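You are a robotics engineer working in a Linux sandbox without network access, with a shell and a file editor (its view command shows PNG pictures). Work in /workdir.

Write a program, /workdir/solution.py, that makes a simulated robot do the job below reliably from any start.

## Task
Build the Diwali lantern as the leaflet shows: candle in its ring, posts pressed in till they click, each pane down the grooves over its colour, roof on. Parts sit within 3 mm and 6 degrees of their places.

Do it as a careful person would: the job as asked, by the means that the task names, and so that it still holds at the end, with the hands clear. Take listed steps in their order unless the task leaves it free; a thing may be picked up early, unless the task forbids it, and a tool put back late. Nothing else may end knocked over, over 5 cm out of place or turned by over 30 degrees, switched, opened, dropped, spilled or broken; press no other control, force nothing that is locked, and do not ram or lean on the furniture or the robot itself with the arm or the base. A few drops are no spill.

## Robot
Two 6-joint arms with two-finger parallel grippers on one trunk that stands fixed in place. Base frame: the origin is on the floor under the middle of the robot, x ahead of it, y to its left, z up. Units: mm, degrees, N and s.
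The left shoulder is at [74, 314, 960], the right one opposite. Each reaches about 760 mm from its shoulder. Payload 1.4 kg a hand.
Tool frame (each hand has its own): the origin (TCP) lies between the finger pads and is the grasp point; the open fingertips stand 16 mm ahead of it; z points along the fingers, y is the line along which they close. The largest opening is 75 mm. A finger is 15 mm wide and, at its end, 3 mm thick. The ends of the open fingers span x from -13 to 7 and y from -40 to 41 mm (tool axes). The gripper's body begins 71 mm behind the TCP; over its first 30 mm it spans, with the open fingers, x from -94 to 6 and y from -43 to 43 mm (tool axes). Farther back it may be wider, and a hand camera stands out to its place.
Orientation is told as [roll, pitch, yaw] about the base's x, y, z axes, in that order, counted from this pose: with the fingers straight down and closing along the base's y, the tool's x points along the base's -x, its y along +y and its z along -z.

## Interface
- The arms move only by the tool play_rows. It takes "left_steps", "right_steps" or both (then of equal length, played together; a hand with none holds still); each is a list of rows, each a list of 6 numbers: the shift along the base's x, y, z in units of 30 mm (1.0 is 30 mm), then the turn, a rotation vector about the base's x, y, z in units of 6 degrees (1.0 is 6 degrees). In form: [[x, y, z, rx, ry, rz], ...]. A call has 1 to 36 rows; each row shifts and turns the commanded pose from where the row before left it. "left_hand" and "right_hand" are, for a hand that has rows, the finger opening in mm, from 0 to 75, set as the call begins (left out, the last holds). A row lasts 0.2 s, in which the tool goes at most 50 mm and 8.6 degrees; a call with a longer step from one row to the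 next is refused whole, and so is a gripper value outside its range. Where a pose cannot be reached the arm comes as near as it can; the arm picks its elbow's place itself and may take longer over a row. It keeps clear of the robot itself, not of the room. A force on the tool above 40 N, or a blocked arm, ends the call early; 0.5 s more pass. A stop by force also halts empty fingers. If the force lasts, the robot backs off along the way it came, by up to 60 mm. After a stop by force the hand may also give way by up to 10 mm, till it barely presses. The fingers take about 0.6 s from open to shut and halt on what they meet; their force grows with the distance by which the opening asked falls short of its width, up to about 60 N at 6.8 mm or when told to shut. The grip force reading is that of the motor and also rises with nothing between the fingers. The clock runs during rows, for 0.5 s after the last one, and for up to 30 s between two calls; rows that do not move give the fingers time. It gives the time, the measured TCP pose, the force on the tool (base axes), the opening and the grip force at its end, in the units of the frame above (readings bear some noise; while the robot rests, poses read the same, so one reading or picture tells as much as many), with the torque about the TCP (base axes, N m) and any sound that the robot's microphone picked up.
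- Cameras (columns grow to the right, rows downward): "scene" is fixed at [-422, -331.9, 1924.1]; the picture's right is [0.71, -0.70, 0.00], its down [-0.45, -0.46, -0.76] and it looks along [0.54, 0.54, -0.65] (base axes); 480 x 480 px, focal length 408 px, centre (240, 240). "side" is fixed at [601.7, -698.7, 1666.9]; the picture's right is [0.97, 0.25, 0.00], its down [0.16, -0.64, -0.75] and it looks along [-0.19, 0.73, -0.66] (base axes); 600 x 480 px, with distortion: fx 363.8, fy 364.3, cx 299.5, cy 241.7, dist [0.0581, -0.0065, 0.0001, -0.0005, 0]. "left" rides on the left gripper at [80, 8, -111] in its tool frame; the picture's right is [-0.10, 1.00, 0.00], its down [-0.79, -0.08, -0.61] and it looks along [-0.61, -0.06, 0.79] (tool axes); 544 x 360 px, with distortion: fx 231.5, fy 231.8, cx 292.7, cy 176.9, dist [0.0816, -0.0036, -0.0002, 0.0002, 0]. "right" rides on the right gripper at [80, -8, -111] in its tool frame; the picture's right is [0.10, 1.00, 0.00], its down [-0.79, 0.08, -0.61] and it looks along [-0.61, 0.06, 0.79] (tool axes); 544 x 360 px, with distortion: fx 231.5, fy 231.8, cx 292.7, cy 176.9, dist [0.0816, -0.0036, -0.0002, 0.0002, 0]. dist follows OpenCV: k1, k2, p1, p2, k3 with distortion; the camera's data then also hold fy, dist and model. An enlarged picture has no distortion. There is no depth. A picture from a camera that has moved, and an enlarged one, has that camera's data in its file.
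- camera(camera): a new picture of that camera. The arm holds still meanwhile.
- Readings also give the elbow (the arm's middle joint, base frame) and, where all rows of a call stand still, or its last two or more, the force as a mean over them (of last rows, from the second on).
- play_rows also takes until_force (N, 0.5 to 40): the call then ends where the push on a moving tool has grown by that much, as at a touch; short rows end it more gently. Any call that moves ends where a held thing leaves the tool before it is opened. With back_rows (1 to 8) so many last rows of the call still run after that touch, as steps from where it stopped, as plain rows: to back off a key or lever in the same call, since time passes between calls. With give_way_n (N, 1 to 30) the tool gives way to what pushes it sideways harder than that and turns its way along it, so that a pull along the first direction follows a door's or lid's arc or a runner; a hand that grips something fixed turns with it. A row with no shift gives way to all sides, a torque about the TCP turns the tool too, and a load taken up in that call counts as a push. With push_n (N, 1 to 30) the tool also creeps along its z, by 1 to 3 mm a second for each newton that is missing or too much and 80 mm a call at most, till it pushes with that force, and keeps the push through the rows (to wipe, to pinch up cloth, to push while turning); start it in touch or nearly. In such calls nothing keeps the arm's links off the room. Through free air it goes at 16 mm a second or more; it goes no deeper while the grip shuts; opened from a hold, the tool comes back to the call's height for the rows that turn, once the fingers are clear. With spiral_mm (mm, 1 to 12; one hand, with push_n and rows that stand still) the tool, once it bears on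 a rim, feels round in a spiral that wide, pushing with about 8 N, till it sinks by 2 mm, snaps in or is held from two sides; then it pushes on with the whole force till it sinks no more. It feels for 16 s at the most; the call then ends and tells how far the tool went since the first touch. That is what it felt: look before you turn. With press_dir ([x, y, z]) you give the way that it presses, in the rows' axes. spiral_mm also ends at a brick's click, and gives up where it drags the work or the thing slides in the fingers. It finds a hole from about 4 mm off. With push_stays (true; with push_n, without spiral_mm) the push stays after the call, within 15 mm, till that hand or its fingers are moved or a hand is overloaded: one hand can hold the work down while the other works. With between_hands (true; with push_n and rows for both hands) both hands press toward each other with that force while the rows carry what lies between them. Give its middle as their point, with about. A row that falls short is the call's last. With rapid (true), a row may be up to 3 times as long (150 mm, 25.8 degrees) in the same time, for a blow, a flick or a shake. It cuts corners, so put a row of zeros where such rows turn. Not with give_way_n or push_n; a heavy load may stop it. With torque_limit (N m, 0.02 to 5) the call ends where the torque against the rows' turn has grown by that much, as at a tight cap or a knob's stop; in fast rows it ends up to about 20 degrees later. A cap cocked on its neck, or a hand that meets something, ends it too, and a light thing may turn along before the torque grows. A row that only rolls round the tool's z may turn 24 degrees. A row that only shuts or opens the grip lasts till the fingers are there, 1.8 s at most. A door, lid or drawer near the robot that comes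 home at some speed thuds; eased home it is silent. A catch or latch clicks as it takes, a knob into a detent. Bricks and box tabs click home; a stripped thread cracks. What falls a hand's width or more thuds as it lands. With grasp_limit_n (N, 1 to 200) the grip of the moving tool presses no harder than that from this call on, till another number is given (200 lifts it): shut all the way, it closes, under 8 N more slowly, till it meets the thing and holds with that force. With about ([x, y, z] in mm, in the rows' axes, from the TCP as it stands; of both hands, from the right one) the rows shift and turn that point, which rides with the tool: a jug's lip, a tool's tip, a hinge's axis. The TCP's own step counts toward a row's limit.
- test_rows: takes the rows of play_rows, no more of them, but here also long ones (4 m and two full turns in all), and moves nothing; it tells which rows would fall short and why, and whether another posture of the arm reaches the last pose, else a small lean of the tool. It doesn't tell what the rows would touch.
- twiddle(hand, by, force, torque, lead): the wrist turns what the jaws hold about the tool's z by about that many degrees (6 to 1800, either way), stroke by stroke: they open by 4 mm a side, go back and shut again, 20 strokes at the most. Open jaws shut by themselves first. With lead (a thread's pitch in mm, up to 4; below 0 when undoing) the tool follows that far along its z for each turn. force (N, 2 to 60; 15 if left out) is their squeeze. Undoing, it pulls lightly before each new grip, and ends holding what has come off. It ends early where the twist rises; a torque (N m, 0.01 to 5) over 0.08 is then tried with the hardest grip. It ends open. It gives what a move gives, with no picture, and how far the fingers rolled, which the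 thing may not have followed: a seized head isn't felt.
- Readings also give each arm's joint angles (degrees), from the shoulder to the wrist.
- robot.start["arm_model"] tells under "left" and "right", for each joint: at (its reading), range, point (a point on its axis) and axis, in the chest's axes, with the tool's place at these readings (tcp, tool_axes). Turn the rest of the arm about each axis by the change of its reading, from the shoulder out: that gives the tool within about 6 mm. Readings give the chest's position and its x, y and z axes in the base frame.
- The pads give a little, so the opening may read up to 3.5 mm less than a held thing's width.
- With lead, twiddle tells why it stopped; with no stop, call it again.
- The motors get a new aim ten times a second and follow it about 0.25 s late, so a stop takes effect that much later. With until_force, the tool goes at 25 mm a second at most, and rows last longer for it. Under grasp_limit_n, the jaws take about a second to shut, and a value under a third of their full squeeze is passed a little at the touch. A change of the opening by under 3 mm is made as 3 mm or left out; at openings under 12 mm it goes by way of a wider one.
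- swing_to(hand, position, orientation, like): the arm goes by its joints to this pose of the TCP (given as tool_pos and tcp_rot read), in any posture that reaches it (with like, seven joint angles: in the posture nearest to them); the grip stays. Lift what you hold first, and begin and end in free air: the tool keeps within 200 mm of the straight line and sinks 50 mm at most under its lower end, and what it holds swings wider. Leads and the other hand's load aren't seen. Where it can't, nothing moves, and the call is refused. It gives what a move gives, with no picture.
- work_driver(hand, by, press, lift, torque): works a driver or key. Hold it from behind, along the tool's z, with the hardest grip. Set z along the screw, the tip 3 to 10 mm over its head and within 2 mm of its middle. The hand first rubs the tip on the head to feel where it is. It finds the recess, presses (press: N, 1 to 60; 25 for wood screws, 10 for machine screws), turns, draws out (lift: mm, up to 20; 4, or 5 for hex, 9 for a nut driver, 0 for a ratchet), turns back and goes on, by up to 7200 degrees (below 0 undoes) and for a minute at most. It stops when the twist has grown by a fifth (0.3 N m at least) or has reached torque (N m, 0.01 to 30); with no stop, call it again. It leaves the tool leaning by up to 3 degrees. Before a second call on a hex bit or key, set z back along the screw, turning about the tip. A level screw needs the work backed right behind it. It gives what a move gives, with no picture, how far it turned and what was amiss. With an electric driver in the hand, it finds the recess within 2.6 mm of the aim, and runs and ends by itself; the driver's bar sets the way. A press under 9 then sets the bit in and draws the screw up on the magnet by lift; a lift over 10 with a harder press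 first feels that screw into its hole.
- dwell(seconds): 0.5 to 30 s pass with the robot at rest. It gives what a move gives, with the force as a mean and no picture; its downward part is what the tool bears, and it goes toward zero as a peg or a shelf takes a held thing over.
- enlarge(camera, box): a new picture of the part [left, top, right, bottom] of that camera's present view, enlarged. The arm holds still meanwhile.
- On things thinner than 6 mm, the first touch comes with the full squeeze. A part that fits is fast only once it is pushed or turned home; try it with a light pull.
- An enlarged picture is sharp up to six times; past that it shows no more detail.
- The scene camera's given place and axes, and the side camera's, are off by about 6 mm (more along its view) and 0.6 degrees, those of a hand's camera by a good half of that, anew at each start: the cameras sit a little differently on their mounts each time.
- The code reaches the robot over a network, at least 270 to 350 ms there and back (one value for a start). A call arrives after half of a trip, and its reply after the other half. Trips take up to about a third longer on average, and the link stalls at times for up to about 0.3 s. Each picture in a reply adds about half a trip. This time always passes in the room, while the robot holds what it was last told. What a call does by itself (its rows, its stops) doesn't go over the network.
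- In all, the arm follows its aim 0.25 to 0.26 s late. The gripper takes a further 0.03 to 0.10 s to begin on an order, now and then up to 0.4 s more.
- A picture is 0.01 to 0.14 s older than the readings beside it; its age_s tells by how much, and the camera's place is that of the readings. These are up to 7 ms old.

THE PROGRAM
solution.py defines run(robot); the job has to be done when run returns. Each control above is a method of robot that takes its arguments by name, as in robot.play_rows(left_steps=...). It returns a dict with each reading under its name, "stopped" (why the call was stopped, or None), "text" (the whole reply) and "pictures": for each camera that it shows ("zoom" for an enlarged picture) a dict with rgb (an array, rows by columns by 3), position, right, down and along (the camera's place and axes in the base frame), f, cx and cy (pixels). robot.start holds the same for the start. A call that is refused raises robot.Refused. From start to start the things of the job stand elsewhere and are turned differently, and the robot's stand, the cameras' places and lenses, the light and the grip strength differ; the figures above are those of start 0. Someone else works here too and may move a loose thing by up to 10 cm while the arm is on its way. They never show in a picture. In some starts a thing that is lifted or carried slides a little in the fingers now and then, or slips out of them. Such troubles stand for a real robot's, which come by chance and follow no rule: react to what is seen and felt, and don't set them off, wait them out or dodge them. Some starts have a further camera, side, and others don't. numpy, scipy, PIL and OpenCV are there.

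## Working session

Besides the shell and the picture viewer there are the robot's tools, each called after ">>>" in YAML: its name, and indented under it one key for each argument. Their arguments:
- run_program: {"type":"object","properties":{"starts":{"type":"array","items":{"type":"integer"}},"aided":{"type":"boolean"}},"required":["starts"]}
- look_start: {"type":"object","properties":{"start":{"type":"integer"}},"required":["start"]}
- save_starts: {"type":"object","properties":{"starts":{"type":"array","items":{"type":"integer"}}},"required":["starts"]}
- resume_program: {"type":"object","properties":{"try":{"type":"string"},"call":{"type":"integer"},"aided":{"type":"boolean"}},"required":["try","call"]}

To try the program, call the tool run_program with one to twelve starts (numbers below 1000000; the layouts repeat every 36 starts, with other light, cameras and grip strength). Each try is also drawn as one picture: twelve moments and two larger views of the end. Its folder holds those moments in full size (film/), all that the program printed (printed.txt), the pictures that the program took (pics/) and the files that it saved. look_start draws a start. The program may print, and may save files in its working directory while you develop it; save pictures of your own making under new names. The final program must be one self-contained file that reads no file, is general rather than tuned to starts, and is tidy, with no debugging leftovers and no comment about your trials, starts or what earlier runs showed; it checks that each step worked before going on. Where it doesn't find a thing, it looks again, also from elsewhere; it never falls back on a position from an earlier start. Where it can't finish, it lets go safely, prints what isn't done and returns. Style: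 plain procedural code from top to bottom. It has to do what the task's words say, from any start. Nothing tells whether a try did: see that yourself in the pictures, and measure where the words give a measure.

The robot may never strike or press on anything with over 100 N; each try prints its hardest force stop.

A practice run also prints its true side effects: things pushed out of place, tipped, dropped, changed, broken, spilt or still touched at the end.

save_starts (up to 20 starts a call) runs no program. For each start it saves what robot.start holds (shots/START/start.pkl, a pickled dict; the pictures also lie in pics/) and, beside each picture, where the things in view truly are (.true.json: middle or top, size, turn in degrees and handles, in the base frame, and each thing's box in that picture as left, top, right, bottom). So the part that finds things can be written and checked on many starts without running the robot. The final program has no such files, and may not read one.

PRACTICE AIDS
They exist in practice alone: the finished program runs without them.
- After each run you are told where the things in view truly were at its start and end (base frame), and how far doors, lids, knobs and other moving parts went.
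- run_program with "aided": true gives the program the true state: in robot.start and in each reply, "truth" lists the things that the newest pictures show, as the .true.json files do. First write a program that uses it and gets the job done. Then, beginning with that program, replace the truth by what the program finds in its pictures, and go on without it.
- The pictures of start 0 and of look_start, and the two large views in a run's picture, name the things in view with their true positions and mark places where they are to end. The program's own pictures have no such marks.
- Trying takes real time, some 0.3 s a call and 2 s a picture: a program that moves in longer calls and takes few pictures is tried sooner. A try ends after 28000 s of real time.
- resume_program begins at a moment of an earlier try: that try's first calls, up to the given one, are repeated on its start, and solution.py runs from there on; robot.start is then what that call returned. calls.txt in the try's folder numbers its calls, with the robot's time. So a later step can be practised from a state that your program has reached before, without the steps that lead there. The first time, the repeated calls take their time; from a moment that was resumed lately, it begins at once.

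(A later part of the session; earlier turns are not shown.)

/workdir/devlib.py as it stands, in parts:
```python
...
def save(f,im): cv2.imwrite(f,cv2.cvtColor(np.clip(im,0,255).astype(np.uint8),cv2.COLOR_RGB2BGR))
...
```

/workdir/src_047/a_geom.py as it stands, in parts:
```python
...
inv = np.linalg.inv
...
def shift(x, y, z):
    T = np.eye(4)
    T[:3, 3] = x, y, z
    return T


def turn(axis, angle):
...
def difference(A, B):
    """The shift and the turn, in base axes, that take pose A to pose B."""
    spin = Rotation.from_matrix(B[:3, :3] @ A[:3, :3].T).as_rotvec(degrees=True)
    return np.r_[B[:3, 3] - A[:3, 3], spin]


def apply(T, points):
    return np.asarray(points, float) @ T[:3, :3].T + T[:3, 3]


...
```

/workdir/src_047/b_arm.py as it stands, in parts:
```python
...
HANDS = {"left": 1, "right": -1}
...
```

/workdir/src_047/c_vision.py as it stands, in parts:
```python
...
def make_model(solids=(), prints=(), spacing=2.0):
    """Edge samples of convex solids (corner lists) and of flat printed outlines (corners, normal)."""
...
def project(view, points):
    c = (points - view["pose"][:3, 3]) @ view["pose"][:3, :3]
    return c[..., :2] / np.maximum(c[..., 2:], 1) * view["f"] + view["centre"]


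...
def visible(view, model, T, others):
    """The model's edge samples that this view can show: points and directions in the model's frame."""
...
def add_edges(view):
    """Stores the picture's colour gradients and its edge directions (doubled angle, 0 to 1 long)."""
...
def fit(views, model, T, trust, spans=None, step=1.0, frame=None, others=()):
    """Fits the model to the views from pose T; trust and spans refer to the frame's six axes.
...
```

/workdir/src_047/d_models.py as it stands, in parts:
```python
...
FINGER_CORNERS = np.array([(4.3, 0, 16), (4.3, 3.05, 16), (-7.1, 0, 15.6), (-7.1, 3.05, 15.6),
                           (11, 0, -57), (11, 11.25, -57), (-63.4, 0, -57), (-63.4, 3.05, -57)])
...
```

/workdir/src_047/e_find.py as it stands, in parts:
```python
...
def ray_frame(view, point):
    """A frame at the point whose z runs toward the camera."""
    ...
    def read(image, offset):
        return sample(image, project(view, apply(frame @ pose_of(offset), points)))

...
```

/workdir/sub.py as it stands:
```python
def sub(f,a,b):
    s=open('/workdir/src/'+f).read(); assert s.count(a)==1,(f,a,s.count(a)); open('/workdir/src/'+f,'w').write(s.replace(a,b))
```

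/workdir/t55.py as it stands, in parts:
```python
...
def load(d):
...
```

View /workdir/runs/047_start159/film.png

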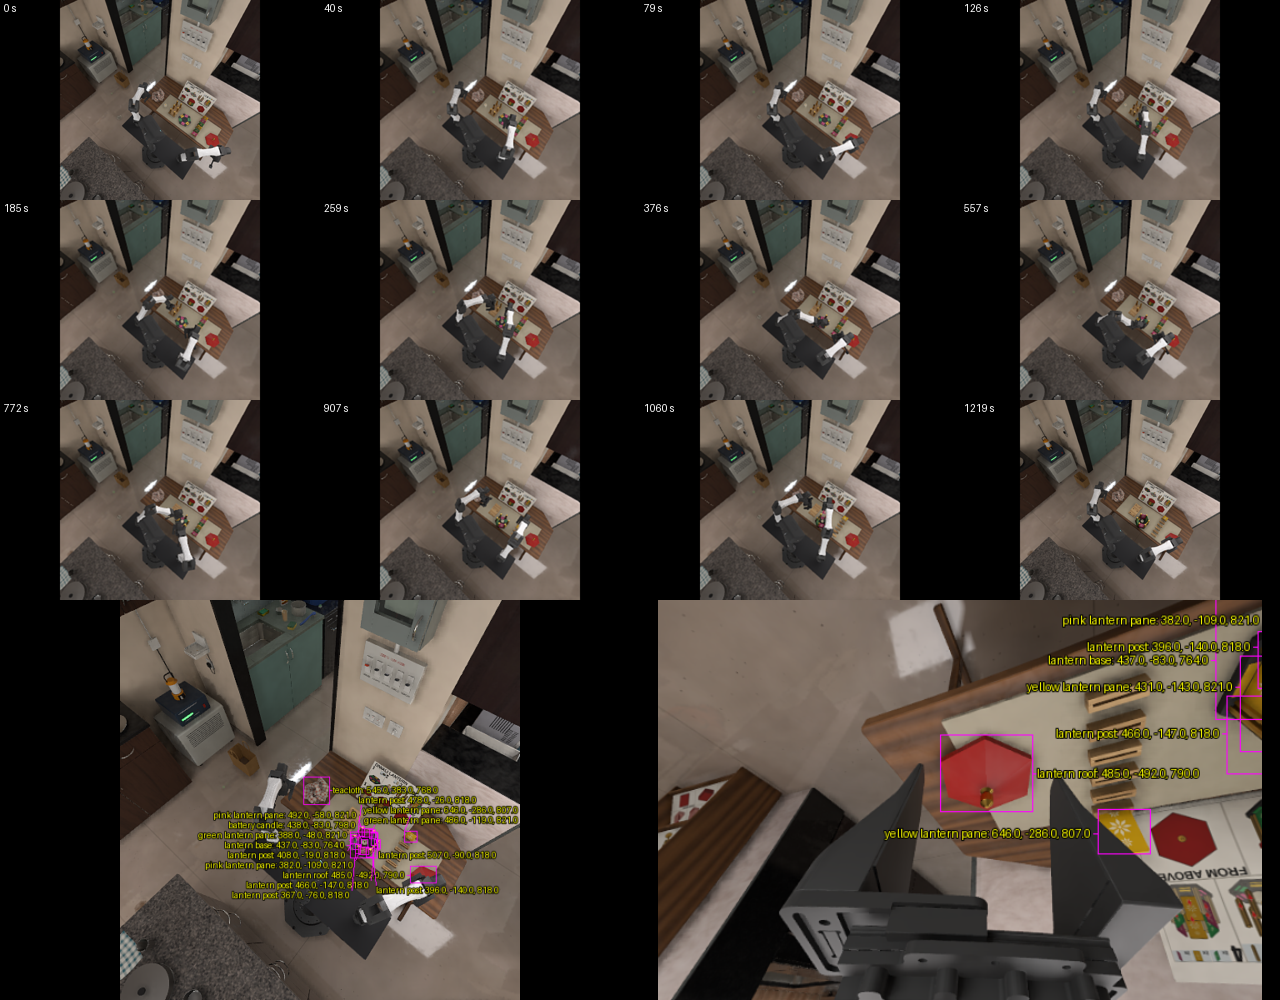

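```bash
cd /workdir; ls runs/047_start169 runs/047_start169/pics | head -80; cat runs/047_start169/calls.txt | cut -c1-150 | head -110; cat mk.sh src/z_dbg.py; grep -n "#DBG" src/*.py | cut -c1-220
```

```text
runs/047_start169:
calls.txt
film
film.png
pics
printed.txt
solution.py

runs/047_start169/pics:
000_left.json
000_left.png
000_right.json
000_right.png
000_scene.json
000_scene.png
000_side.json
000_side.png
005_zoom.json
005_zoom.png
006_zoom.json
006_zoom.png
008_zoom.json
008_zoom.png
011_zoom.json
011_zoom.png
013_zoom.json
013_zoom.png
016_zoom.json
016_zoom.png
018_zoom.json
018_zoom.png
022_zoom.json
022_zoom.png
023_zoom.json
023_zoom.png
026_zoom.json
026_zoom.png
027_zoom.json
027_zoom.png
029_zoom.json
029_zoom.png
030_zoom.json
030_zoom.png
033_zoom.json
033_zoom.png
034_zoom.json
034_zoom.png
036_zoom.json
036_zoom.png
037_zoom.json
037_zoom.png
043_zoom.json
043_zoom.png
044_zoom.json
044_zoom.png
047_zoom.json
047_zoom.png
050_zoom.json
050_zoom.png
052_zoom.json
052_zoom.png
055_zoom.json
055_zoom.png
057_zoom.json
057_zoom.png
061_zoom.json
061_zoom.png
062_zoom.json
062_zoom.png
065_zoom.json
065_zoom.png
066_zoom.json
066_zoom.png
068_zoom.json
068_zoom.png
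069_zoom.json
069_zoom.png
072_zoom.json
072_zoom.png
073_zoom.json
1 1.9 s play_rows
2 3.7 s play_rows
3 6.3 s play_rows
4 6.7 s enlarge
5 7.3 s enlarge
6 11.2 s play_rows
7 11.4 s enlarge
8 13.4 s play_rows
9 13.7 s enlarge
10 16.0 s play_rows
11 16.3 s enlarge
12 19.7 s play_rows
13 20.0 s enlarge
14 22.1 s play_rows
15 22.4 s enlarge
16 26.4 s play_rows
17 29.0 s play_rows
18 29.3 s enlarge
19 29.9 s enlarge
20 31.5 s play_rows
21 31.8 s enlarge
22 32.4 s enlarge
23 34.2 s play_rows
24 34.5 s enlarge
25 35.1 s enlarge
26 37.0 s play_rows
27 37.3 s enlarge
28 37.9 s enlarge
29 40.3 s play_rows
30 40.8 s enlarge
31 41.3 s enlarge
32 44.7 s play_rows
33 45.8 s play_rows
34 46.8 s play_rows
35 49.4 s play_rows
36 49.7 s enlarge
37 50.3 s enlarge
38 54.3 s play_rows
39 54.6 s enlarge
40 56.5 s play_rows
41 56.8 s enlarge
42 59.2 s play_rows
43 59.5 s enlarge
44 62.9 s play_rows
45 63.2 s enlarge
46 65.3 s play_rows
47 65.6 s enlarge
48 69.6 s play_rows
49 72.2 s play_rows
50 72.5 s enlarge
51 73.1 s enlarge
52 74.8 s play_rows
53 75.2 s enlarge
54 75.7 s enlarge
55 77.5 s play_rows
56 77.9 s enlarge
57 78.5 s enlarge
58 80.5 s play_rows
59 80.8 s enlarge
60 81.5 s enlarge
61 83.9 s play_rows
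62 84.2 s enlarge
63 84.8 s enlarge
64 88.2 s play_rows
65 89.2 s play_rows
66 90.3 s play_rows
67 92.9 s play_rows
68 93.2 s enlarge
69 93.8 s enlarge
70 97.6 s play_rows
71 97.9 s enlarge
72 99.8 s play_rows
73 100.1 s enlarge
74 102.5 s play_rows
75 102.8 s enlarge
76 106.1 s play_rows
77 106.4 s enlarge
78 108.7 s play_rows
79 109.0 s enlarge
80 112.9 s play_rows
81 115.5 s play_rows
82 115.8 s enlarge
83 116.4 s enlarge
84 118.2 s play_rows
85 118.5 s enlarge
86 119.0 s enlarge
87 120.8 s play_rows
88 121.2 s enlarge
89 121.7 s enlarge
90 123.5 s play_rows
91 123.8 s enlarge
92 124.4 s enlarge
93 127.0 s play_rows
94 127.3 s enlarge
95 127.8 s enlarge
96 131.2 s play_rows
97 132.3 s play_rows
98 133.3 s play_rows
#!/bin/bash
cd /workdir; cat src/[a-j]_*.py $1 src/z_dbg.py > solution.py; python -c "import solution" && wc -l solution.py


LOG = []
def dbg(kind, *a):
    if kind == 'play':
        h, r = a; LOG.append(dict(kind=kind, h=h, cmd=ARMS[h]['command'].copy(), tool=tool(h), r={k: v for k, v in r.items() if k not in ('pictures','truth')}))
    elif kind == 'look':
        h, v = a; v['id'] = sum(l['kind'] == 'look' for l in LOG)
        LOG.append(dict(kind=kind, h=h, width=ARMS[h]['width'], mount=ARMS[h]['mount'].copy(), **{k: np.copy(v[k]) for k in ('pose', 'f', 'q', 'centre', 'id')}))
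    else:
        LOG.append(dict(kind=kind, a=a))


def dump():
    import pickle
    pickle.dump(LOG, open('log.pkl', 'wb'))
src/b_arm.py:98:        dbg("play", hand, reply)  #DBG
src/b_arm.py:161:    dbg("land", hand, drop, free, difference(T, tool(hand)), arm["q"] - goal, arm["bias"].copy(), still * 1, goal, fall)  #DBG
src/d_models.py:91:    dbg("look", hand, view)  #DBG
src/e_find.py:118:    dbg("pattern", T, support(T))  #DBG
src/e_find.py:166:    dbg("register", view.get("id"), share, norm(np.cross(T[:3, 3] - eye, B[:3, 3] - eye)) / norm(B[:3, 3] - eye))  #DBG
src/f_calib.py:39:    dbg("calib", result.x, result.fun)  #DBG
src/h_handle.py:38:    dbg("standing", name, view["id"], part["pose"], T, share)  #DBG
src/h_handle.py:55:        dbg("held", part["kind"], view["id"], part["pose"], *fits[-1][:2])  #DBG
src/h_handle.py:75:    dbg("frame", view["id"], part_of("base")["pose"], B, share)  #DBG
src/h_handle.py:102:        dbg("measure", part["kind"], view["id"], T, B, difference(np.eye(4), inv(B @ seat) @ T), np.sqrt(np.diag(inv(weight))))  #DBG
src/h_handle.py:105:    dbg("fused", part["kind"], x, np.sqrt(np.diag(inv(information))))  #DBG
src/h_handle.py:121:            dbg("seated", part["kind"], view["id"], T, found[0], share, 1, difference(np.eye(4), inv(part["pose"]) @ T))  #DBG
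src/h_handle.py:217:    dbg("plan", part["kind"], room, hand, tilt, spin)  #DBG
src/h_handle.py:253:        dbg("entry", name, above(hand, goal) - kind["entry"], difference(goal, tool(hand)))  #DBG
src/h_handle.py:257:            dbg("spiral", name, above(hand, goal) - kind["entry"], difference(goal, tool(hand)))  #DBG
src/h_handle.py:275:        dbg("press", force, above(hand, goal), ARMS[hand]["heard"])  #DBG
src/h_handle.py:343:    dbg("plan", "base", max(plans), start, there)  #DBG
src/h_handle.py:353:    dbg("carried", base["pose"], weight)  #DBG
src/i_survey.py:134:            dbg("tag", "survey")  #DBG
src/i_survey.py:136:            dbg("tag", "x")  #DBG
src/i_survey.py:142:            dbg("found", kind, places)  #DBG
src/i_survey.py:157:    dbg("survey", [(p["kind"], p["pose"], p["colour"]) for p in PARTS], base["marks"])  #DBG
src/i_troubles.py:29:    dbg("locate", part["kind"], view["id"], guess, max(fits, key=lambda result: result[0])[1], np.array([s for s, _ in fits]))  #DBG
src/i_troubles.py:90:            dbg("place", part["kind"], score, T @ MIDDLE)  #DBG
src/i_troubles.py:142:        dbg("state", [dict(p) for p in PARTS], dict(part), [(v["id"], v["pose"], v["white"]) for v in views])  #DBG
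src/i_troubles.py:197:    dbg("plan", "fallen", *max(plans, key=lambda plan: plan[0]), part["pose"])  #DBG
src/i_troubles.py:206:    dbg("meet", difference(T, tool(hand)))  #DBG
src/i_troubles.py:266:    dbg("plan", "pass", len(plans), *max(plans, key=lambda plan: plan[0]), part["grip"])  #DBG
src/j_job.py:20:    dbg("retry", trouble.args[0])  #DBG
src/j_job.py:112:    dbg("truth", robot.start.get("truth"))  #DBG
src/j_job.py:124:    finally:  #DBG
src/j_job.py:125:        dump()  #DBG
src/j_job.py:130:    dump()  #DBG
```

```bash
cd /workdir; cat > t99.py <<'E'
from PIL import Image
import sys
d=sys.argv[1]; ids=sys.argv[2].split(',')
ims=[Image.open('%s/pics/%03d_zoom.png'%(d,int(i))) for i in ids]
w,h=ims[0].size; print(w,h)
M=Image.new('RGB',(w*2,h*((len(ims)+1)//2)))
for k,im in enumerate(ims): M.paste(im,((k%2)*w,(k//2)*h))
M.thumbnail((1600,1600)); M.save('v/a.png')
E
python t99.py runs/047_start169 5,22,26,29,23,33; cat runs/047_start169/pics/022_zoom.json; cat runs/047_start169/pics/000_right.json;  cat runs/047_start169/pics/000_left.json; cat start0/pics/000_right.json
```

```text
544 358
{"position": [238.4, -251.2, 1091.0], "right": [-0.5079, 0.8611, -0.0188], "down": [0.5183, 0.323, 0.7918], "along": [0.688, 0.3925, -0.6104], "f": 752.4, "cx": 277.3, "cy": 212.3, "age_s": 0.038}{"position": [210.8, -425.2, 1108.6], "right": [-0.0989, 0.995, -0.0099], "down": [0.7931, 0.0848, 0.6032], "along": [0.601, 0.0518, -0.7976], "f": 231.5, "cx": 292.7, "cy": 176.9, "fy": 231.8, "dist": [0.0816, -0.0036, -0.0002, 0.0002, 0], "model": "radial", "age_s": 0.023}{"position": [266.2, 298.1, 1083.7], "right": [0.0943, 0.9955, -0.0085], "down": [0.7866, -0.0693, 0.6136], "along": [0.6103, -0.0646, -0.7895], "f": 231.5, "cx": 292.7, "cy": 176.9, "fy": 231.8, "dist": [0.0816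, -0.0036, -0.0002, 0.0002, 0], "model": "radial", "age_s": 0.032}{"position": [211.7, -427.4, 1082.4], "right": [-0.0931, 0.9957, -0.005], "down": [0.7937, 0.0773, 0.6035], "along": [0.6011, 0.0523, -0.7974], "f": 231.5, "cx": 292.7, "cy": 176.9, "fy": 231.8, "dist": [0.0816, -0.0036, -0.0002, 0.0002, 0], "model": "radial", "age_s": 0.045}
```

View /workdir/v/a.png

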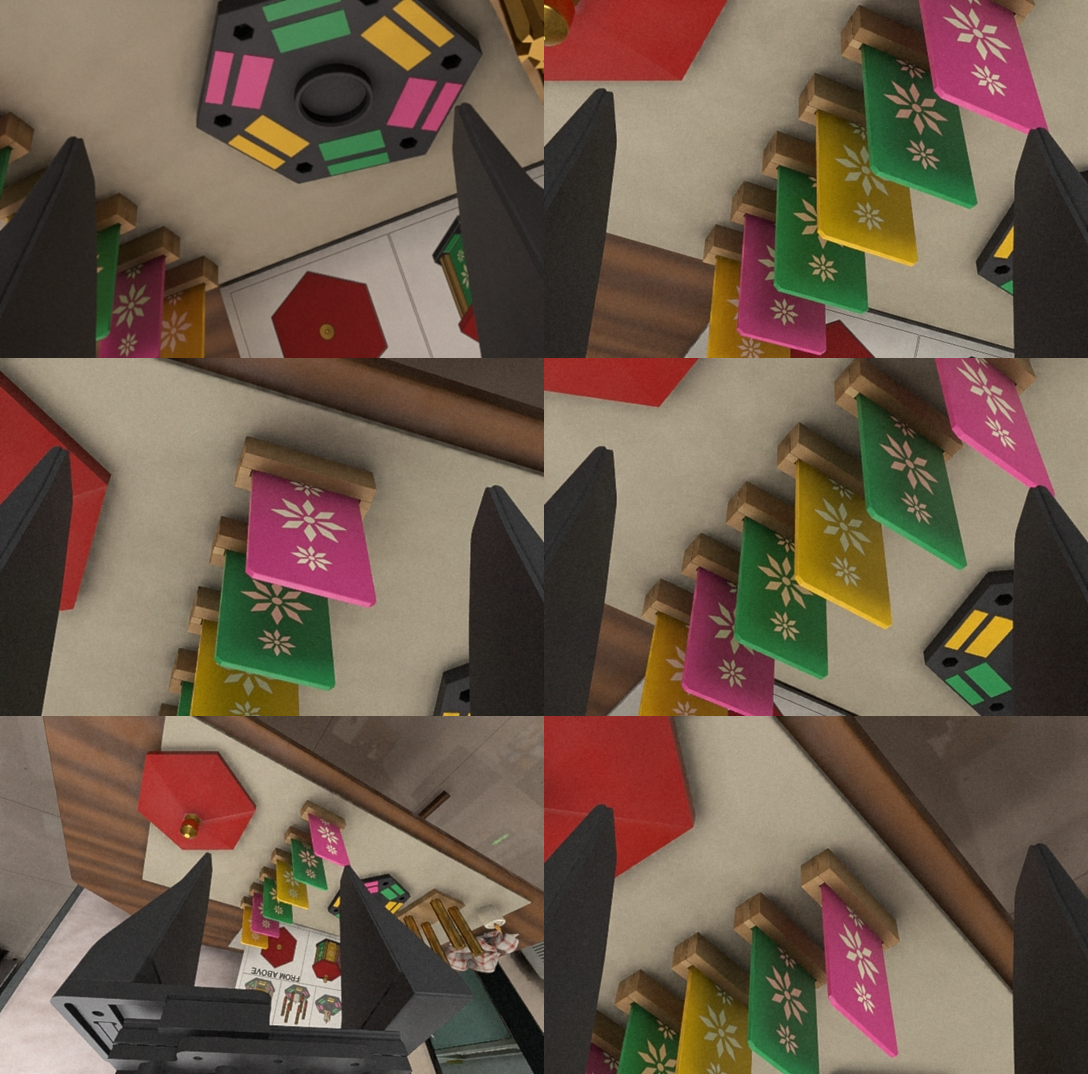

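```bash
cd /workdir; cat > t100.py <<'E'
import sys,json,numpy as np,cv2
from PIL import Image
exec(''.join(open('src/'+f).read() for f in ['a_geom.py','b_arm.py','c_vision.py','d_models.py','e_find.py','f_calib.py','z_dbg.py']))
np.set_printoptions(precision=2,suppress=True)
d=sys.argv[1]; hand=sys.argv[2]; side=HANDS[hand]
ims=[]
for i in sys.argv[3].split(','):
    j=json.load(open('%s/pics/%03d_zoom.json'%(d,int(i)))); rgb=np.array(Image.open('%s/pics/%03d_zoom.png'%(d,int(i))).convert('RGB'))
    mount=shift(80.5, 7.9 * side, -110.6) @ turn("z", 90 + 5.6 * side) @ turn("x", -37.74)
    view=dict(rgb=rgb,pose=mount.copy(),f=j['f'],centre=np.array([j['cx'],j['cy']]),hand=[]); add_edges(view)
    corners = FINGER_CORNERS + (0, 75/2, 0)
    fingers=make_model([corners, corners * (1, -1, 1)], spacing=1.0); T0=np.eye(4)
    T1,s1,_ = fit([view], fingers, T0, [4, 4, 4, 0.3, 0.3, 0.3], [10, 10, 9, 0, 0, 0], 0.7, ray_frame(view, T0[:3, 3]))
    T2,s2,_ = fit([view], fingers, T1, [4, 4, 4, 0.3, 0.3, 0.3], None, 0.5)
    print(i,difference(T0,T1),s1,difference(T0,T2),s2, apply(inv(ray_frame(view,T0[:3,3])),T2[:3,3]))
    im=cv2.resize(rgb,None,fx=1.5,fy=1.5)
    for T,c in((T0,(0,0,255)),(T2,(0,255,0))):
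        p,_=visible(view,fingers,T,[])
        for u in project(view,apply(T,p)): cv2.circle(im,tuple((u*1.5).astype(int)),1,c,-1)
    ims.append(im)
if len(ims)%2: ims.append(ims[0]*0)
Image.fromarray(np.vstack([np.hstack(ims[k:k+2]) for k in range(0,len(ims),2)])).save('v/a.png')
E
python t100.py runs/047_start169 right 22,26,29,33
```

```text
22 [ 3.82 -2.93  0.06  0.03  0.03  0.01] 0.4344262295081967 [ 4.07 -2.81 -0.31  0.08  0.05  0.02] 0.45 [-2.4   3.31  2.8 ]
26 [ 3.41 -3.    0.31  0.04  0.03  0.02] 0.5163934426229508 [ 3.45 -3.01  0.36  0.06  0.06  0.03] 0.5 [-2.66  3.22  1.9 ]
29 [ 4.56 -2.6  -1.08  0.06  0.02 -0.03] 0.3949579831932773 [ 4.99 -2.41 -1.9   0.09  0.04 -0.07] 0.4152542372881356 [-1.91  3.08  4.6 ]
33 [ 3.34 -3.18  1.07  0.04  0.02 -0.04] 0.3333333333333333 [ 3.91 -2.92  0.12  0.08  0.04 -0.07] 0.3524590163934426 [-2.53  3.44  2.37]
```

View /workdir/v/a.png

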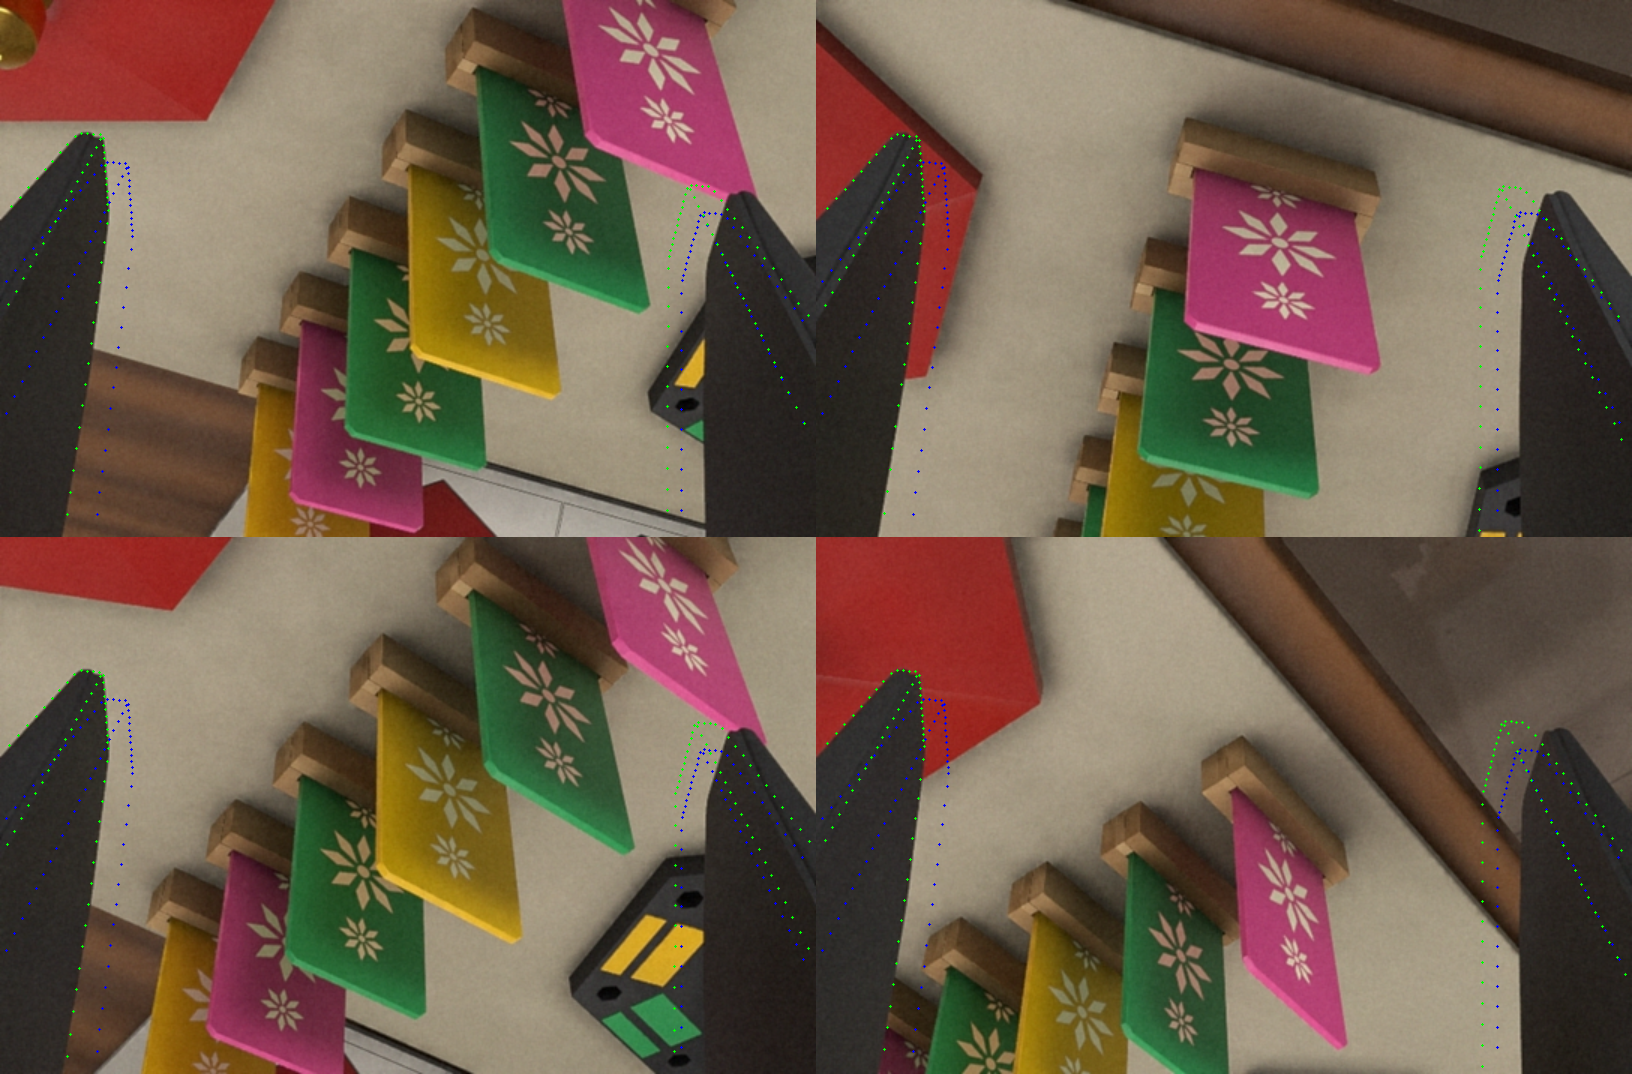

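```bash
cd /workdir; cat > t101.py <<'E'
import sys,json,glob,numpy as np,cv2,time
from PIL import Image
from multiprocessing import Pool
exec(''.join(open('src/'+f).read() for f in ['a_geom.py','b_arm.py','c_vision.py','d_models.py','e_find.py','f_calib.py','z_dbg.py']))
np.set_printoptions(precision=1,suppress=True,linewidth=200)
def job(a):
    f,hand=a; side=HANDS[hand]
    j=json.load(open(f)); rgb=np.array(Image.open(f[:-4]+'png').convert('RGB'))
    mount=shift(80.5, 7.9 * side, -110.6) @ turn("z", 90 + 5.6 * side) @ turn("x", -37.74)
    view=dict(rgb=rgb,pose=mount.copy(),f=j['f'],centre=np.array([j['cx'],j['cy']]),hand=[]); add_edges(view)
    corners = FINGER_CORNERS + (0, 75/2, 0)
    fingers=make_model([corners, corners * (1, -1, 1)], spacing=1.0); T0=np.eye(4); out=[]
    F=ray_frame(view, T0[:3, 3])
    for spans,tr in (([10, 10, 9, 0, 0, 0],4),([13,13,22,0,0,0],8)):
        t=time.time()
        T1,s1,_ = fit([view], fingers, T0, [4, 4, tr, 0.3, 0.3, 0.3], spans, 0.7, F)
        T2,s2,_ = fit([view], fingers, T1, [4, 4, 4, 0.3, 0.3, 0.3], None, 0.5)
        out.append('%s %.2f %.1fs'%(apply(inv(F),T2[:3,3]),s2,time.time()-t))
    return f[5:],hand,out
jobs=[]
for d in sorted(glob.glob('runs/04[4-7]_*')):
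    got=set()
    for f in sorted(glob.glob(d+'/pics/0[0-3]*_zoom.json')):
        j=json.load(open(f))
        if abs(j['f']-752)<8 and abs(j['cy']-212)<6:
            hand='left' if j['position'][1]>0 else 'right'
            if hand not in got: got.add(hand); jobs.append((f,hand))
print(len(jobs))
with Pool(4) as p:
    for r in p.imap(job,jobs): print(*r)
E
OMP_NUM_THREADS=1 python t101.py
```

```text
92
044_start51/pics/005_zoom.json left ['[ 2.6 -0.3 -4.4] 0.89 0.2s', '[ 2.6 -0.3 -4.4] 0.89 0.9s']
044_start51/pics/030_zoom.json right ['[ 0.3  1.4 -0.3] 0.74 0.2s', '[ 0.3  1.4 -0.3] 0.74 1.0s']
044_start55/pics/005_zoom.json left ['[ 2.1  2.7 -5.1] 0.76 0.2s', '[ 2.4  2.4 -5.4] 0.89 1.0s']
044_start55/pics/022_zoom.json right ['[-0.6  0.7  7.2] 0.78 0.3s', '[-0.6  0.7  7.2] 0.78 0.4s']
044_start61/pics/005_zoom.json left ['[-4.9  4.1 -4.2] 0.72 0.1s', '[-4.9  4.1 -4.2] 0.72 0.4s']
044_start61/pics/023_zoom.json right ['[-0.1  3.   5.8] 0.72 0.2s', '[-0.1  3.   5.8] 0.72 0.6s']
044_start62/pics/005_zoom.json left ['[-0.3  2.1  1.8] 0.83 0.2s', '[-0.3  2.1  1.8] 0.83 0.6s']
044_start62/pics/022_zoom.json right ['[3.3 1.  6.9] 0.63 0.1s', '[3.3 1.  6.9] 0.63 0.7s']
044_start63/pics/005_zoom.json left ['[1.1 4.9 1.6] 0.84 0.2s', '[1.1 4.9 1.6] 0.83 0.7s']
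044_start63/pics/023_zoom.json right ['[ 2.6 -0.1  1. ] 0.72 0.2s', '[ 2.6 -0.1  1. ] 0.72 0.6s']
044_start65/pics/005_zoom.json left ['[-0.8  2.1 -0.5] 0.90 0.2s', '[-0.8  2.1 -0.5] 0.90 0.6s']
044_start67/pics/005_zoom.json left ['[-1.6  2.7 -4. ] 0.70 0.2s', '[-1.6  2.7 -4. ] 0.70 0.6s']
044_start67/pics/030_zoom.json right ['[ 2.  -0.6  2.8] 0.74 0.2s', '[ 2.  -0.6  2.8] 0.72 0.7s']
044_start69/pics/005_zoom.json left ['[0.  1.1 1.5] 0.82 0.1s', '[0.  1.2 1.5] 0.83 0.3s']
044_start69/pics/023_zoom.json right ['[-1.4  1.4 -3.2] 0.88 0.2s', '[-1.2  1.7 -3. ] 0.82 0.8s']
044_start70/pics/005_zoom.json left ['[ 0.6  0.4 -4.1] 0.70 0.2s', '[ 0.6  0.4 -4.1] 0.70 0.6s']
044_start70/pics/023_zoom.json right ['[-1.  -0.1  1.5] 0.74 0.2s', '[-1.  -0.1  1.5] 0.74 0.8s']
044_start71/pics/005_zoom.json left ['[ 0.7  0.2 -6.2] 0.82 0.2s', '[ 0.7  0.2 -6.2] 0.82 0.7s']
044_start71/pics/023_zoom.json right ['[-2.   0.6 -0.5] 0.87 0.2s', '[-2.   0.6 -0.5] 0.87 0.7s']
044_start72/pics/005_zoom.json left ['[ 1.7  0.5 -0.5] 0.84 0.2s', '[ 1.7  0.5 -0.5] 0.84 0.7s']
044_start72/pics/023_zoom.json right ['[ 0.7 -0.8 -1.3] 0.83 0.2s', '[ 0.7 -0.8 -1.3] 0.83 0.8s']
045_start109/pics/005_zoom.json left ['[0.6 2.1 2.2] 0.78 0.2s', '[0.6 2.1 2.2] 0.78 0.9s']
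045_start109/pics/023_zoom.json right ['[0.9 2.7 2. ] 0.71 0.3s', '[0.9 2.7 2. ] 0.71 0.8s']
045_start110/pics/005_zoom.json left ['[-3.3  4.8  2.9] 0.74 0.1s', '[-3.3  4.8  2.9] 0.74 0.4s']
045_start110/pics/023_zoom.json right ['[-0.2 -0.8  2. ] 0.69 0.2s', '[-0.2 -0.8  2. ] 0.69 0.7s']
045_start111/pics/005_zoom.json left ['[-2.8  0.9  4.7] 0.78 0.2s', '[-2.8  0.9  4.7] 0.78 0.6s']
045_start111/pics/023_zoom.json right ['[-0.3 -0.9  2.3] 0.89 0.2s', '[-0.3 -0.9  2.3] 0.89 0.6s']
045_start112/pics/005_zoom.json left ['[2.  0.8 2.3] 0.89 0.2s', '[2.  0.8 2.3] 0.89 0.6s']
045_start112/pics/023_zoom.json right ['[ 6.7 -3.1  5.7] 0.61 0.2s', '[ 6.7 -3.1  5.7] 0.60 0.7s']
045_start113/pics/005_zoom.json left ['[ 0.3 -3.7  2.3] 0.86 0.2s', '[ 0.3 -3.7  2.3] 0.86 0.7s']
045_start113/pics/023_zoom.json right ['[-0.2  0.9  3.8] 0.88 0.2s', '[-0.2  0.9  3.8] 0.87 0.5s']
045_start114/pics/005_zoom.json left ['[ 3.8  0.8 -2.7] 0.87 0.2s', '[ 3.8  0.8 -2.7] 0.87 0.7s']
045_start114/pics/023_zoom.json right ['[-2.4 -1.4  6.1] 0.77 0.2s', '[-2.4 -1.4  6.1] 0.78 0.7s']
045_start115/pics/005_zoom.json left ['[-1.7 -0.5  5.1] 0.89 0.2s', '[-1.7 -0.5  5.1] 0.89 0.7s']
045_start115/pics/023_zoom.json right ['[2.9 3.  0.9] 0.79 0.2s', '[2.9 2.9 0.9] 0.80 0.6s']
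045_start116/pics/005_zoom.json left ['[ 0.6 -3.8 -0.2] 0.94 0.2s', '[ 0.6 -3.8 -0.2] 0.94 0.7s']
045_start116/pics/022_zoom.json right ['[ 2.7 -0.1 -4.1] 0.64 0.2s', '[ 2.7 -0.1 -4.1] 0.66 0.7s']
045_start117/pics/005_zoom.json left ['[-1.8  3.2  6.8] 0.79 0.2s', '[-1.8  3.2  6.8] 0.79 0.7s']
045_start117/pics/023_zoom.json right ['[-2.9  0.2  2.5] 0.77 0.2s', '[-3.3  0.3  1.5] 0.72 0.7s']
045_start118/pics/005_zoom.json left ['[-1.6  2.7 -0.7] 0.83 0.2s', '[-1.6  2.7 -0.7] 0.83 0.5s']
045_start118/pics/023_zoom.json right ['[-0.2 -2.   7.6] 0.85 0.2s', '[-0.2 -2.   7.6] 0.86 0.7s']
045_start63/pics/005_zoom.json left ['[1.1 4.9 1.6] 0.85 0.2s', '[1.1 4.9 1.6] 0.85 0.8s']
045_start63/pics/023_zoom.json right ['[ 2.6 -0.1  1. ] 0.79 0.2s', '[ 2.6 -0.1  0.9] 0.78 0.8s']
045_start65/pics/005_zoom.json left ['[-0.8  2.1 -0.5] 0.90 0.2s', '[-0.8  2.1 -0.5] 0.90 0.8s']
045_start65/pics/022_zoom.json right ['[3.4 2.4 2.1] 0.71 0.1s', '[3.4 2.4 2.1] 0.71 0.3s']
046_start111/pics/005_zoom.json left ['[-2.8  0.9  4.7] 0.78 0.3s', '[-2.8  0.9  4.7] 0.78 0.9s']
046_start111/pics/023_zoom.json right ['[-0.2 -0.9  2.3] 0.90 0.3s', '[-0.2 -0.9  2.3] 0.90 0.9s']
046_start119/pics/005_zoom.json left ['[-2.2 -0.2  4. ] 0.77 0.1s', '[-2.2 -0.2  4. ] 0.77 0.4s']
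046_start119/pics/023_zoom.json right ['[-0.6 -0.9 -4. ] 0.75 0.3s', '[-0.6 -0.9 -4. ] 0.75 0.9s']
046_start120/pics/005_zoom.json left ['[ 0.1 -0.  -7.4] 0.85 0.1s', '[ 0.1 -0.  -7.4] 0.85 0.4s']
046_start120/pics/023_zoom.json right ['[-0.7 -0.5 -2.8] 0.76 0.3s', '[-0.7 -0.5 -2.8] 0.76 0.9s']
046_start121/pics/005_zoom.json left ['[1.4 0.6 0.9] 0.79 0.3s', '[1.3 0.6 0.9] 0.79 0.9s']
046_start121/pics/023_zoom.json right ['[-2.6 -0.4 -2. ] 0.87 0.1s', '[-2.6 -0.4 -2. ] 0.87 0.3s']
046_start122/pics/005_zoom.json left ['[2.2 1.7 6.8] 0.49 0.2s', '[ 3.4  1.4 11.6] 0.82 1.0s']
046_start124/pics/005_zoom.json left ['[-0.1 -2.2 -0.2] 0.88 0.1s', '[-0.1 -2.2 -0.2] 0.88 0.4s']
046_start124/pics/023_zoom.json right ['[-1.9  4.1 -1.1] 0.79 0.1s', '[-1.9  4.1 -1.1] 0.79 0.4s']
046_start125/pics/005_zoom.json left ['[ 1.3  2.9 -2.6] 0.91 0.3s', '[ 1.3  2.9 -2.6] 0.91 1.0s']
046_start125/pics/023_zoom.json right ['[-3.2  0.7  3.8] 0.66 0.3s', '[-3.2  0.7  3.8] 0.63 1.0s']
046_start126/pics/005_zoom.json left ['[-2.9 -0.  -7.4] 0.76 0.1s', '[-2.9 -0.  -7.4] 0.75 0.4s']
046_start126/pics/023_zoom.json right ['[-2.   6.9  3.3] 0.40 0.3s', '[ 0.1  5.4 11.1] 0.67 0.9s']
046_start128/pics/005_zoom.json left ['[-0.4 -1.2  5.3] 0.86 0.1s', '[-0.4 -1.3  5.3] 0.85 0.5s']
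046_start128/pics/023_zoom.json right ['[-3.9 -1.8 -6.7] 0.86 0.2s', '[-3.9 -1.8 -6.7] 0.86 0.4s']
046_start129/pics/005_zoom.json left ['[-2.2  2.   3.4] 0.78 0.3s', '[-2.2  2.   3.4] 0.78 0.9s']
046_start129/pics/022_zoom.json right ['[ 1.6  0.2 -0.1] 0.78 0.3s', '[ 1.6  0.2 -0.1] 0.78 0.9s']
046_start130/pics/005_zoom.json left ['[ 0.3  4.2 -1. ] 0.88 0.2s', '[ 0.3  4.2 -1. ] 0.88 0.5s']
046_start130/pics/023_zoom.json right ['[1.  2.3 5.1] 0.81 0.1s', '[1.  2.3 5.1] 0.81 0.3s']
046_start131/pics/005_zoom.json left ['[-2.3  0.2  2.6] 0.78 0.2s', '[-2.3  0.2  2.6] 0.78 0.9s']
046_start131/pics/022_zoom.json right ['[-0.1 -1.4 -5.1] 0.73 0.3s', '[-0.1 -1.4 -5.1] 0.74 1.0s']
047_start132/pics/005_zoom.json left ['[-0.9 -1.   3. ] 0.75 0.1s', '[-0.9 -1.   3. ] 0.75 0.4s']
047_start132/pics/023_zoom.json right ['[ 1.5  3.9 -6.9] 0.69 0.3s', '[ 1.5  3.9 -6.9] 0.69 0.9s']
047_start136/pics/005_zoom.json left ['[1.7 2.  3. ] 0.80 0.1s', '[1.7 2.  3. ] 0.80 0.4s']
047_start136/pics/023_zoom.json right ['[-1.9  0.7  6.1] 0.78 0.3s', '[-1.9  0.7  6.1] 0.79 0.9s']
047_start138/pics/005_zoom.json left ['[2.8 1.3 0.5] 0.83 0.1s', '[2.8 1.3 0.5] 0.82 0.3s']
047_start138/pics/030_zoom.json right ['[-2.9 -0.9  4.8] 0.80 0.3s', '[-2.9 -0.9  4.8] 0.80 0.9s']
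047_start140/pics/005_zoom.json left ['[-1.2  0.1 -1.7] 0.77 0.1s', '[-1.2  0.1 -1.7] 0.77 0.4s']
047_start140/pics/023_zoom.json right ['[ 2.4  1.2 -3.3] 0.71 0.3s', '[ 2.4  1.2 -3.3] 0.71 0.9s']
047_start144/pics/005_zoom.json left ['[ 0.2 -0.  -2.5] 0.91 0.1s', '[ 0.2 -0.  -2.5] 0.91 0.4s']
047_start144/pics/023_zoom.json right ['[ 2.  -2.7  4.3] 0.81 0.3s', '[ 2.  -2.7  4.3] 0.80 0.9s']
047_start159/pics/005_zoom.json left ['[ 0.3 -0.1 -0. ] 0.89 0.1s', '[ 0.3 -0.1 -0. ] 0.89 0.4s']
047_start159/pics/030_zoom.json right ['[ 3.5 -1.4 -0.4] 0.77 0.3s', '[ 3.5 -1.4 -0.4] 0.77 0.9s']
047_start163/pics/005_zoom.json left ['[-0.2 -0.5 -0.9] 0.86 0.3s', '[-0.2 -0.5 -0.9] 0.86 0.9s']
047_start163/pics/023_zoom.json right ['[-1.8 -0.5  4.8] 0.82 0.1s', '[-1.8 -0.5  4.8] 0.82 0.4s']
047_start169/pics/005_zoom.json left ['[-0.   1.2 -4. ] 0.72 0.3s', '[ 0.1  1.1 -4.1] 0.88 0.9s']
047_start169/pics/022_zoom.json right ['[-2.4  3.3  2.8] 0.45 0.1s', '[ 0.1  1.7 12. ] 0.78 0.4s']
047_start170/pics/005_zoom.json left ['[-2.6  0.4  5.6] 0.76 0.3s', '[-2.6  0.4  5.6] 0.76 0.9s']
047_start170/pics/022_zoom.json right ['[ 3.1 -2.   0.4] 0.67 0.3s', '[ 3.1 -2.   0.4] 0.67 1.0s']
047_start175/pics/005_zoom.json left ['[ 1.4 -0.8 -5.4] 0.82 0.1s', '[ 1.4 -0.8 -5.4] 0.82 0.3s']
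047_start175/pics/023_zoom.json right ['[ 1.3  1.1 -4.4] 0.60 0.1s', '[ 1.3  1.1 -4.4] 0.60 0.4s']
047_start177/pics/005_zoom.json left ['[ 1.3 -0.1  3.5] 0.91 0.3s', '[ 1.3 -0.1  3.5] 0.91 0.7s']
047_start177/pics/023_zoom.json right ['[-2.2 -0.1 -4.7] 0.83 0.1s', '[-2.2 -0.1 -4.7] 0.83 0.3s']
047_start178/pics/005_zoom.json left ['[-4.1 -0.2  2.6] 0.72 0.3s', '[-4.1 -0.2  2.6] 0.73 0.5s']
047_start178/pics/023_zoom.json right ['[ 0.6  0.6 -0.3] 0.67 0.2s', '[ 0.6  0.6 -0.3] 0.67 0.4s']
```

```bash
cd /workdir; python - <<'E'
from sub import sub
sub('f_calib.py','[4, 4, 4, 0.3, 0.3, 0.3], [10, 10, 9, 0, 0, 0], 0.7','[4, 4, 8, 0.3, 0.3, 0.3], [13, 13, 22, 0, 0, 0], 0.7')
E
./mk.sh; tail -150 runs/047_start159/calls.txt | cut -c1-200 | grep -v "s play_rows$\|s enlarge$"; ls runs/047_start159/pics | tail -3
```

```text
1952 solution.py
693_zoom.png
695_zoom.json
695_zoom.png
```

>>> run_program:
  starts: [159,169,132]

```text
start 159: the program ran to its end; ended at 874 s after 489 calls; force stops 0; side effects: none; picture: runs/048_start159/film.png
truly, at the start (base frame, mm): lantern base middle [488.0, -95.0, 764.0], turned 131.0 degrees; battery candle middle [489.0, 218.0, 784.0], turned 178.0 degrees; pink lantern pane middle [396.0, -286.0, 807.0], turned -90.0 degrees; yellow lantern pane middle [496.0, -286.0, 807.0], turned -90.0 degrees; green lantern pane middle [546.0, -286.0, 807.0], turned -90.0 degrees; pink lantern pane middle [596.0, -286.0, 807.0], turned -90.0 degrees; yellow lantern pane middle [646.0, -286.0, 807.0], turned -90.0 degrees; green lantern pane middle [446.0, -286.0, 807.0], turned -90.0 degrees; lantern roof middle [485.0, -492.0, 790.0], turned 73.0 degrees; lantern post middle [451.0, 49.0, 818.0], turned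 -90.0 degrees; lantern post middle [521.0, 49.0, 818.0], turned -90.0 degrees; lantern post middle [591.0, 49.0, 818.0], turned -90.0 degrees; lantern post middle [451.0, 109.0, 818.0], turned -90.0 degrees; lantern post middle [521.0, 109.0, 818.0], turned -90.0 degrees; lantern post middle [591.0, 109.0, 818.0], turned -90.0 degrees; teacloth middle [545.0, 383.0, 768.0], its own corners [[512.0, 368.0, 745.0], [581.0, 312.0, 746.0], [625.0, 452.0, 746.0], [455.0, 435.0, 746.0]], 29% lying open
truly, at the end (base frame, mm): lantern base middle [440.0, -84.0, 764.0], turned 143.0 degrees; battery candle middle [441.0, -84.0, 798.0], turned 140.0 degrees; pink lantern pane middle [385.0, -108.0, 821.0], turned -67.0 degrees; yellow lantern pane middle [434.0, -144.0, 821.0], turned -6.0 degrees; green lantern pane middle [489.0, -120.0, 821.0], turned -126.0 degrees; pink lantern pane middle [496.0, -61.0, 821.0], turned -67.0 degrees; yellow lantern pane middle [447.0, -24.0, 821.0], turned -7.0 degrees; green lantern pane middle [392.0, -48.0, 821.0], turned -126.0 degrees; lantern roof middle [440.0, -83.0, 907.0], turned 143.0 degrees; lantern post middle [510.0, -92.0, 818.0], turned -97.0 degrees; lantern post middle [482.0, -28.0, 818.0], turned -97.0 degrees; lantern post middle [412.0, -20.0, 818.0], turned -97.0 degrees; lantern post middle [468.0, -148.0, 818.0], turned -37.0 degrees; lantern post middle [398.0, -140.0, 818.0], turned -97.0 degrees; lantern post middle [371.0, -76.0, 818.0], turned -97.0 degrees; teacloth middle [545.0, 383.0, 768.0], its own corners [[512.0, 368.0, 745.0], [581.0, 312.0, 746.0], [625.0, 452.0, 746.0], [455.0, 435.0, 746.0]], 29% lying open
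The lantern is built.

start 169: the program ran to its end; ended at 796 s after 449 calls; force stops 0; side effects: none; picture: runs/048_start169/film.png
truly, at the start (base frame, mm): lantern base middle [526.0, 128.0, 764.0], turned 165.0 degrees; battery candle middle [426.0, 408.0, 784.0], turned 4.0 degrees; pink lantern pane middle [396.0, -86.0, 807.0], turned -90.0 degrees; yellow lantern pane middle [496.0, -86.0, 807.0], turned -90.0 degrees; green lantern pane middle [546.0, -86.0, 807.0], turned -90.0 degrees; pink lantern pane middle [596.0, -86.0, 807.0], turned -90.0 degrees; yellow lantern pane middle [646.0, -86.0, 807.0], turned -90.0 degrees; green lantern pane middle [446.0, -86.0, 807.0], turned -90.0 degrees; lantern roof middle [469.0, -260.0, 790.0], turned -153.0 degrees; lantern post middle [451.0, 249.0, 818.0], turned -90.0 degrees; lantern post middle [521.0, 249.0, 818.0], turned -90.0 degrees; lantern post middle [591.0, 249.0, 818.0], turned -90.0 degrees; lantern post middle [451.0, 309.0, 818.0], turned -90.0 degrees; lantern post middle [521.0, 309.0, 818.0], turned -90.0 degrees; lantern post middle [591.0, 309.0, 818.0], turned -90.0 degrees; cream parts board middle [521.0, 79.0, 759.0], turned -90.0 degrees
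truly, at the end (base frame, mm): lantern base middle [438.0, 67.0, 764.0], turned 160.0 degrees; battery candle middle [438.0, 67.0, 798.0], turned -47.0 degrees; pink lantern pane middle [391.0, 28.0, 821.0], turned -50.0 degrees; yellow lantern pane middle [449.0, 8.0, 821.0], turned 10.0 degrees; green lantern pane middle [495.0, 46.0, 821.0], turned -110.0 degrees; pink lantern pane middle [484.0, 107.0, 821.0], turned -50.0 degrees; yellow lantern pane middle [427.0, 127.0, 821.0], turned 11.0 degrees; green lantern pane middle [381.0, 88.0, 821.0], turned -110.0 degrees; lantern roof middle [438.0, 68.0, 907.0], turned -140.0 degrees; lantern post middle [507.0, 80.0, 818.0], turned -80.0 degrees; lantern post middle [461.0, 133.0, 818.0], turned -80.0 degrees; lantern post middle [392.0, 121.0, 818.0], turned -80.0 degrees; lantern post middle [483.0, 14.0, 818.0], turned -79.0 degrees; lantern post middle [414.0, 1.0, 818.0], turned -79.0 degrees; lantern post middle [369.0, 55.0, 818.0], turned -80.0 degrees; teacloth middle [545.0, 583.0, 768.0], its own corners [[512.0, 568.0, 745.0], [581.0, 512.0, 746.0], [625.0, 652.0, 746.0], [455.0, 635.0, 746.0]], 29% lying open
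The lantern is built.

start 132: the program ran to its end; ended at 837 s after 461 calls; force stops 0; side effects: none; picture: runs/048_start132/film.png
truly, at the start (base frame, mm): lantern base middle [443.0, -54.0, 764.0], turned -85.0 degrees; battery candle middle [348.0, 192.0, 784.0], turned 177.0 degrees; pink lantern pane middle [296.0, -286.0, 807.0], turned -90.0 degrees; yellow lantern pane middle [396.0, -286.0, 807.0], turned -90.0 degrees; green lantern pane middle [446.0, -286.0, 807.0], turned -90.0 degrees; pink lantern pane middle [496.0, -286.0, 807.0], turned -90.0 degrees; yellow lantern pane middle [546.0, -286.0, 807.0], turned -90.0 degrees; green lantern pane middle [346.0, -286.0, 807.0], turned -90.0 degrees; lantern roof middle [502.0, -432.0, 790.0], turned 27.0 degrees; lantern post middle [351.0, 49.0, 818.0], turned -90.0 degrees; lantern post middle [421.0, 49.0, 818.0], turned -90.0 degrees; lantern post middle [491.0, 49.0, 818.0], turned -90.0 degrees; lantern post middle [351.0, 109.0, 818.0], turned -90.0 degrees; lantern post middle [421.0, 109.0, 818.0], turned -90.0 degrees; lantern post middle [491.0, 109.0, 818.0], turned -90.0 degrees; teacloth middle [445.0, 383.0, 768.0], its own corners [[412.0, 368.0, 745.0], [481.0, 312.0, 746.0], [525.0, 452.0, 746.0], [355.0, 435.0, 746.0]], 29% lying open
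truly, at the end (base frame, mm): lantern base middle [334.0, -88.0, 764.0], turned -88.0 degrees; battery candle middle [334.0, -88.0, 798.0], turned 120.0 degrees; pink lantern pane middle [281.0, -59.0, 821.0], turned -118.0 degrees; yellow lantern pane middle [282.0, -119.0, 821.0], turned -58.0 degrees; green lantern pane middle [332.0, -27.0, 821.0], turned 2.0 degrees; pink lantern pane middle [388.0, -116.0, 821.0], turned -118.0 degrees; yellow lantern pane middle [385.0, -55.0, 821.0], turned -58.0 degrees; green lantern pane middle [337.0, -148.0, 821.0], turned 2.0 degrees; lantern roof middle [333.0, -87.0, 907.0], turned 92.0 degrees; lantern post middle [404.0, -85.0, 818.0], turned -88.0 degrees; lantern post middle [366.0, -26.0, 818.0], turned -88.0 degrees; lantern post middle [297.0, -28.0, 818.0], turned -148.0 degrees; lantern post middle [371.0, -147.0, 818.0], turned -29.0 degrees; lantern post middle [301.0, -150.0, 818.0], turned -88.0 degrees; lantern post middle [264.0, -90.0, 818.0], turned -148.0 degrees; teacloth middle [445.0, 383.0, 768.0], its own corners [[412.0, 368.0, 745.0], [481.0, 312.0, 746.0], [525.0, 452.0, 746.0], [355.0, 435.0, 746.0]], 29% lying open
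Trying again: the roof is not where it was
The lantern is built.
```

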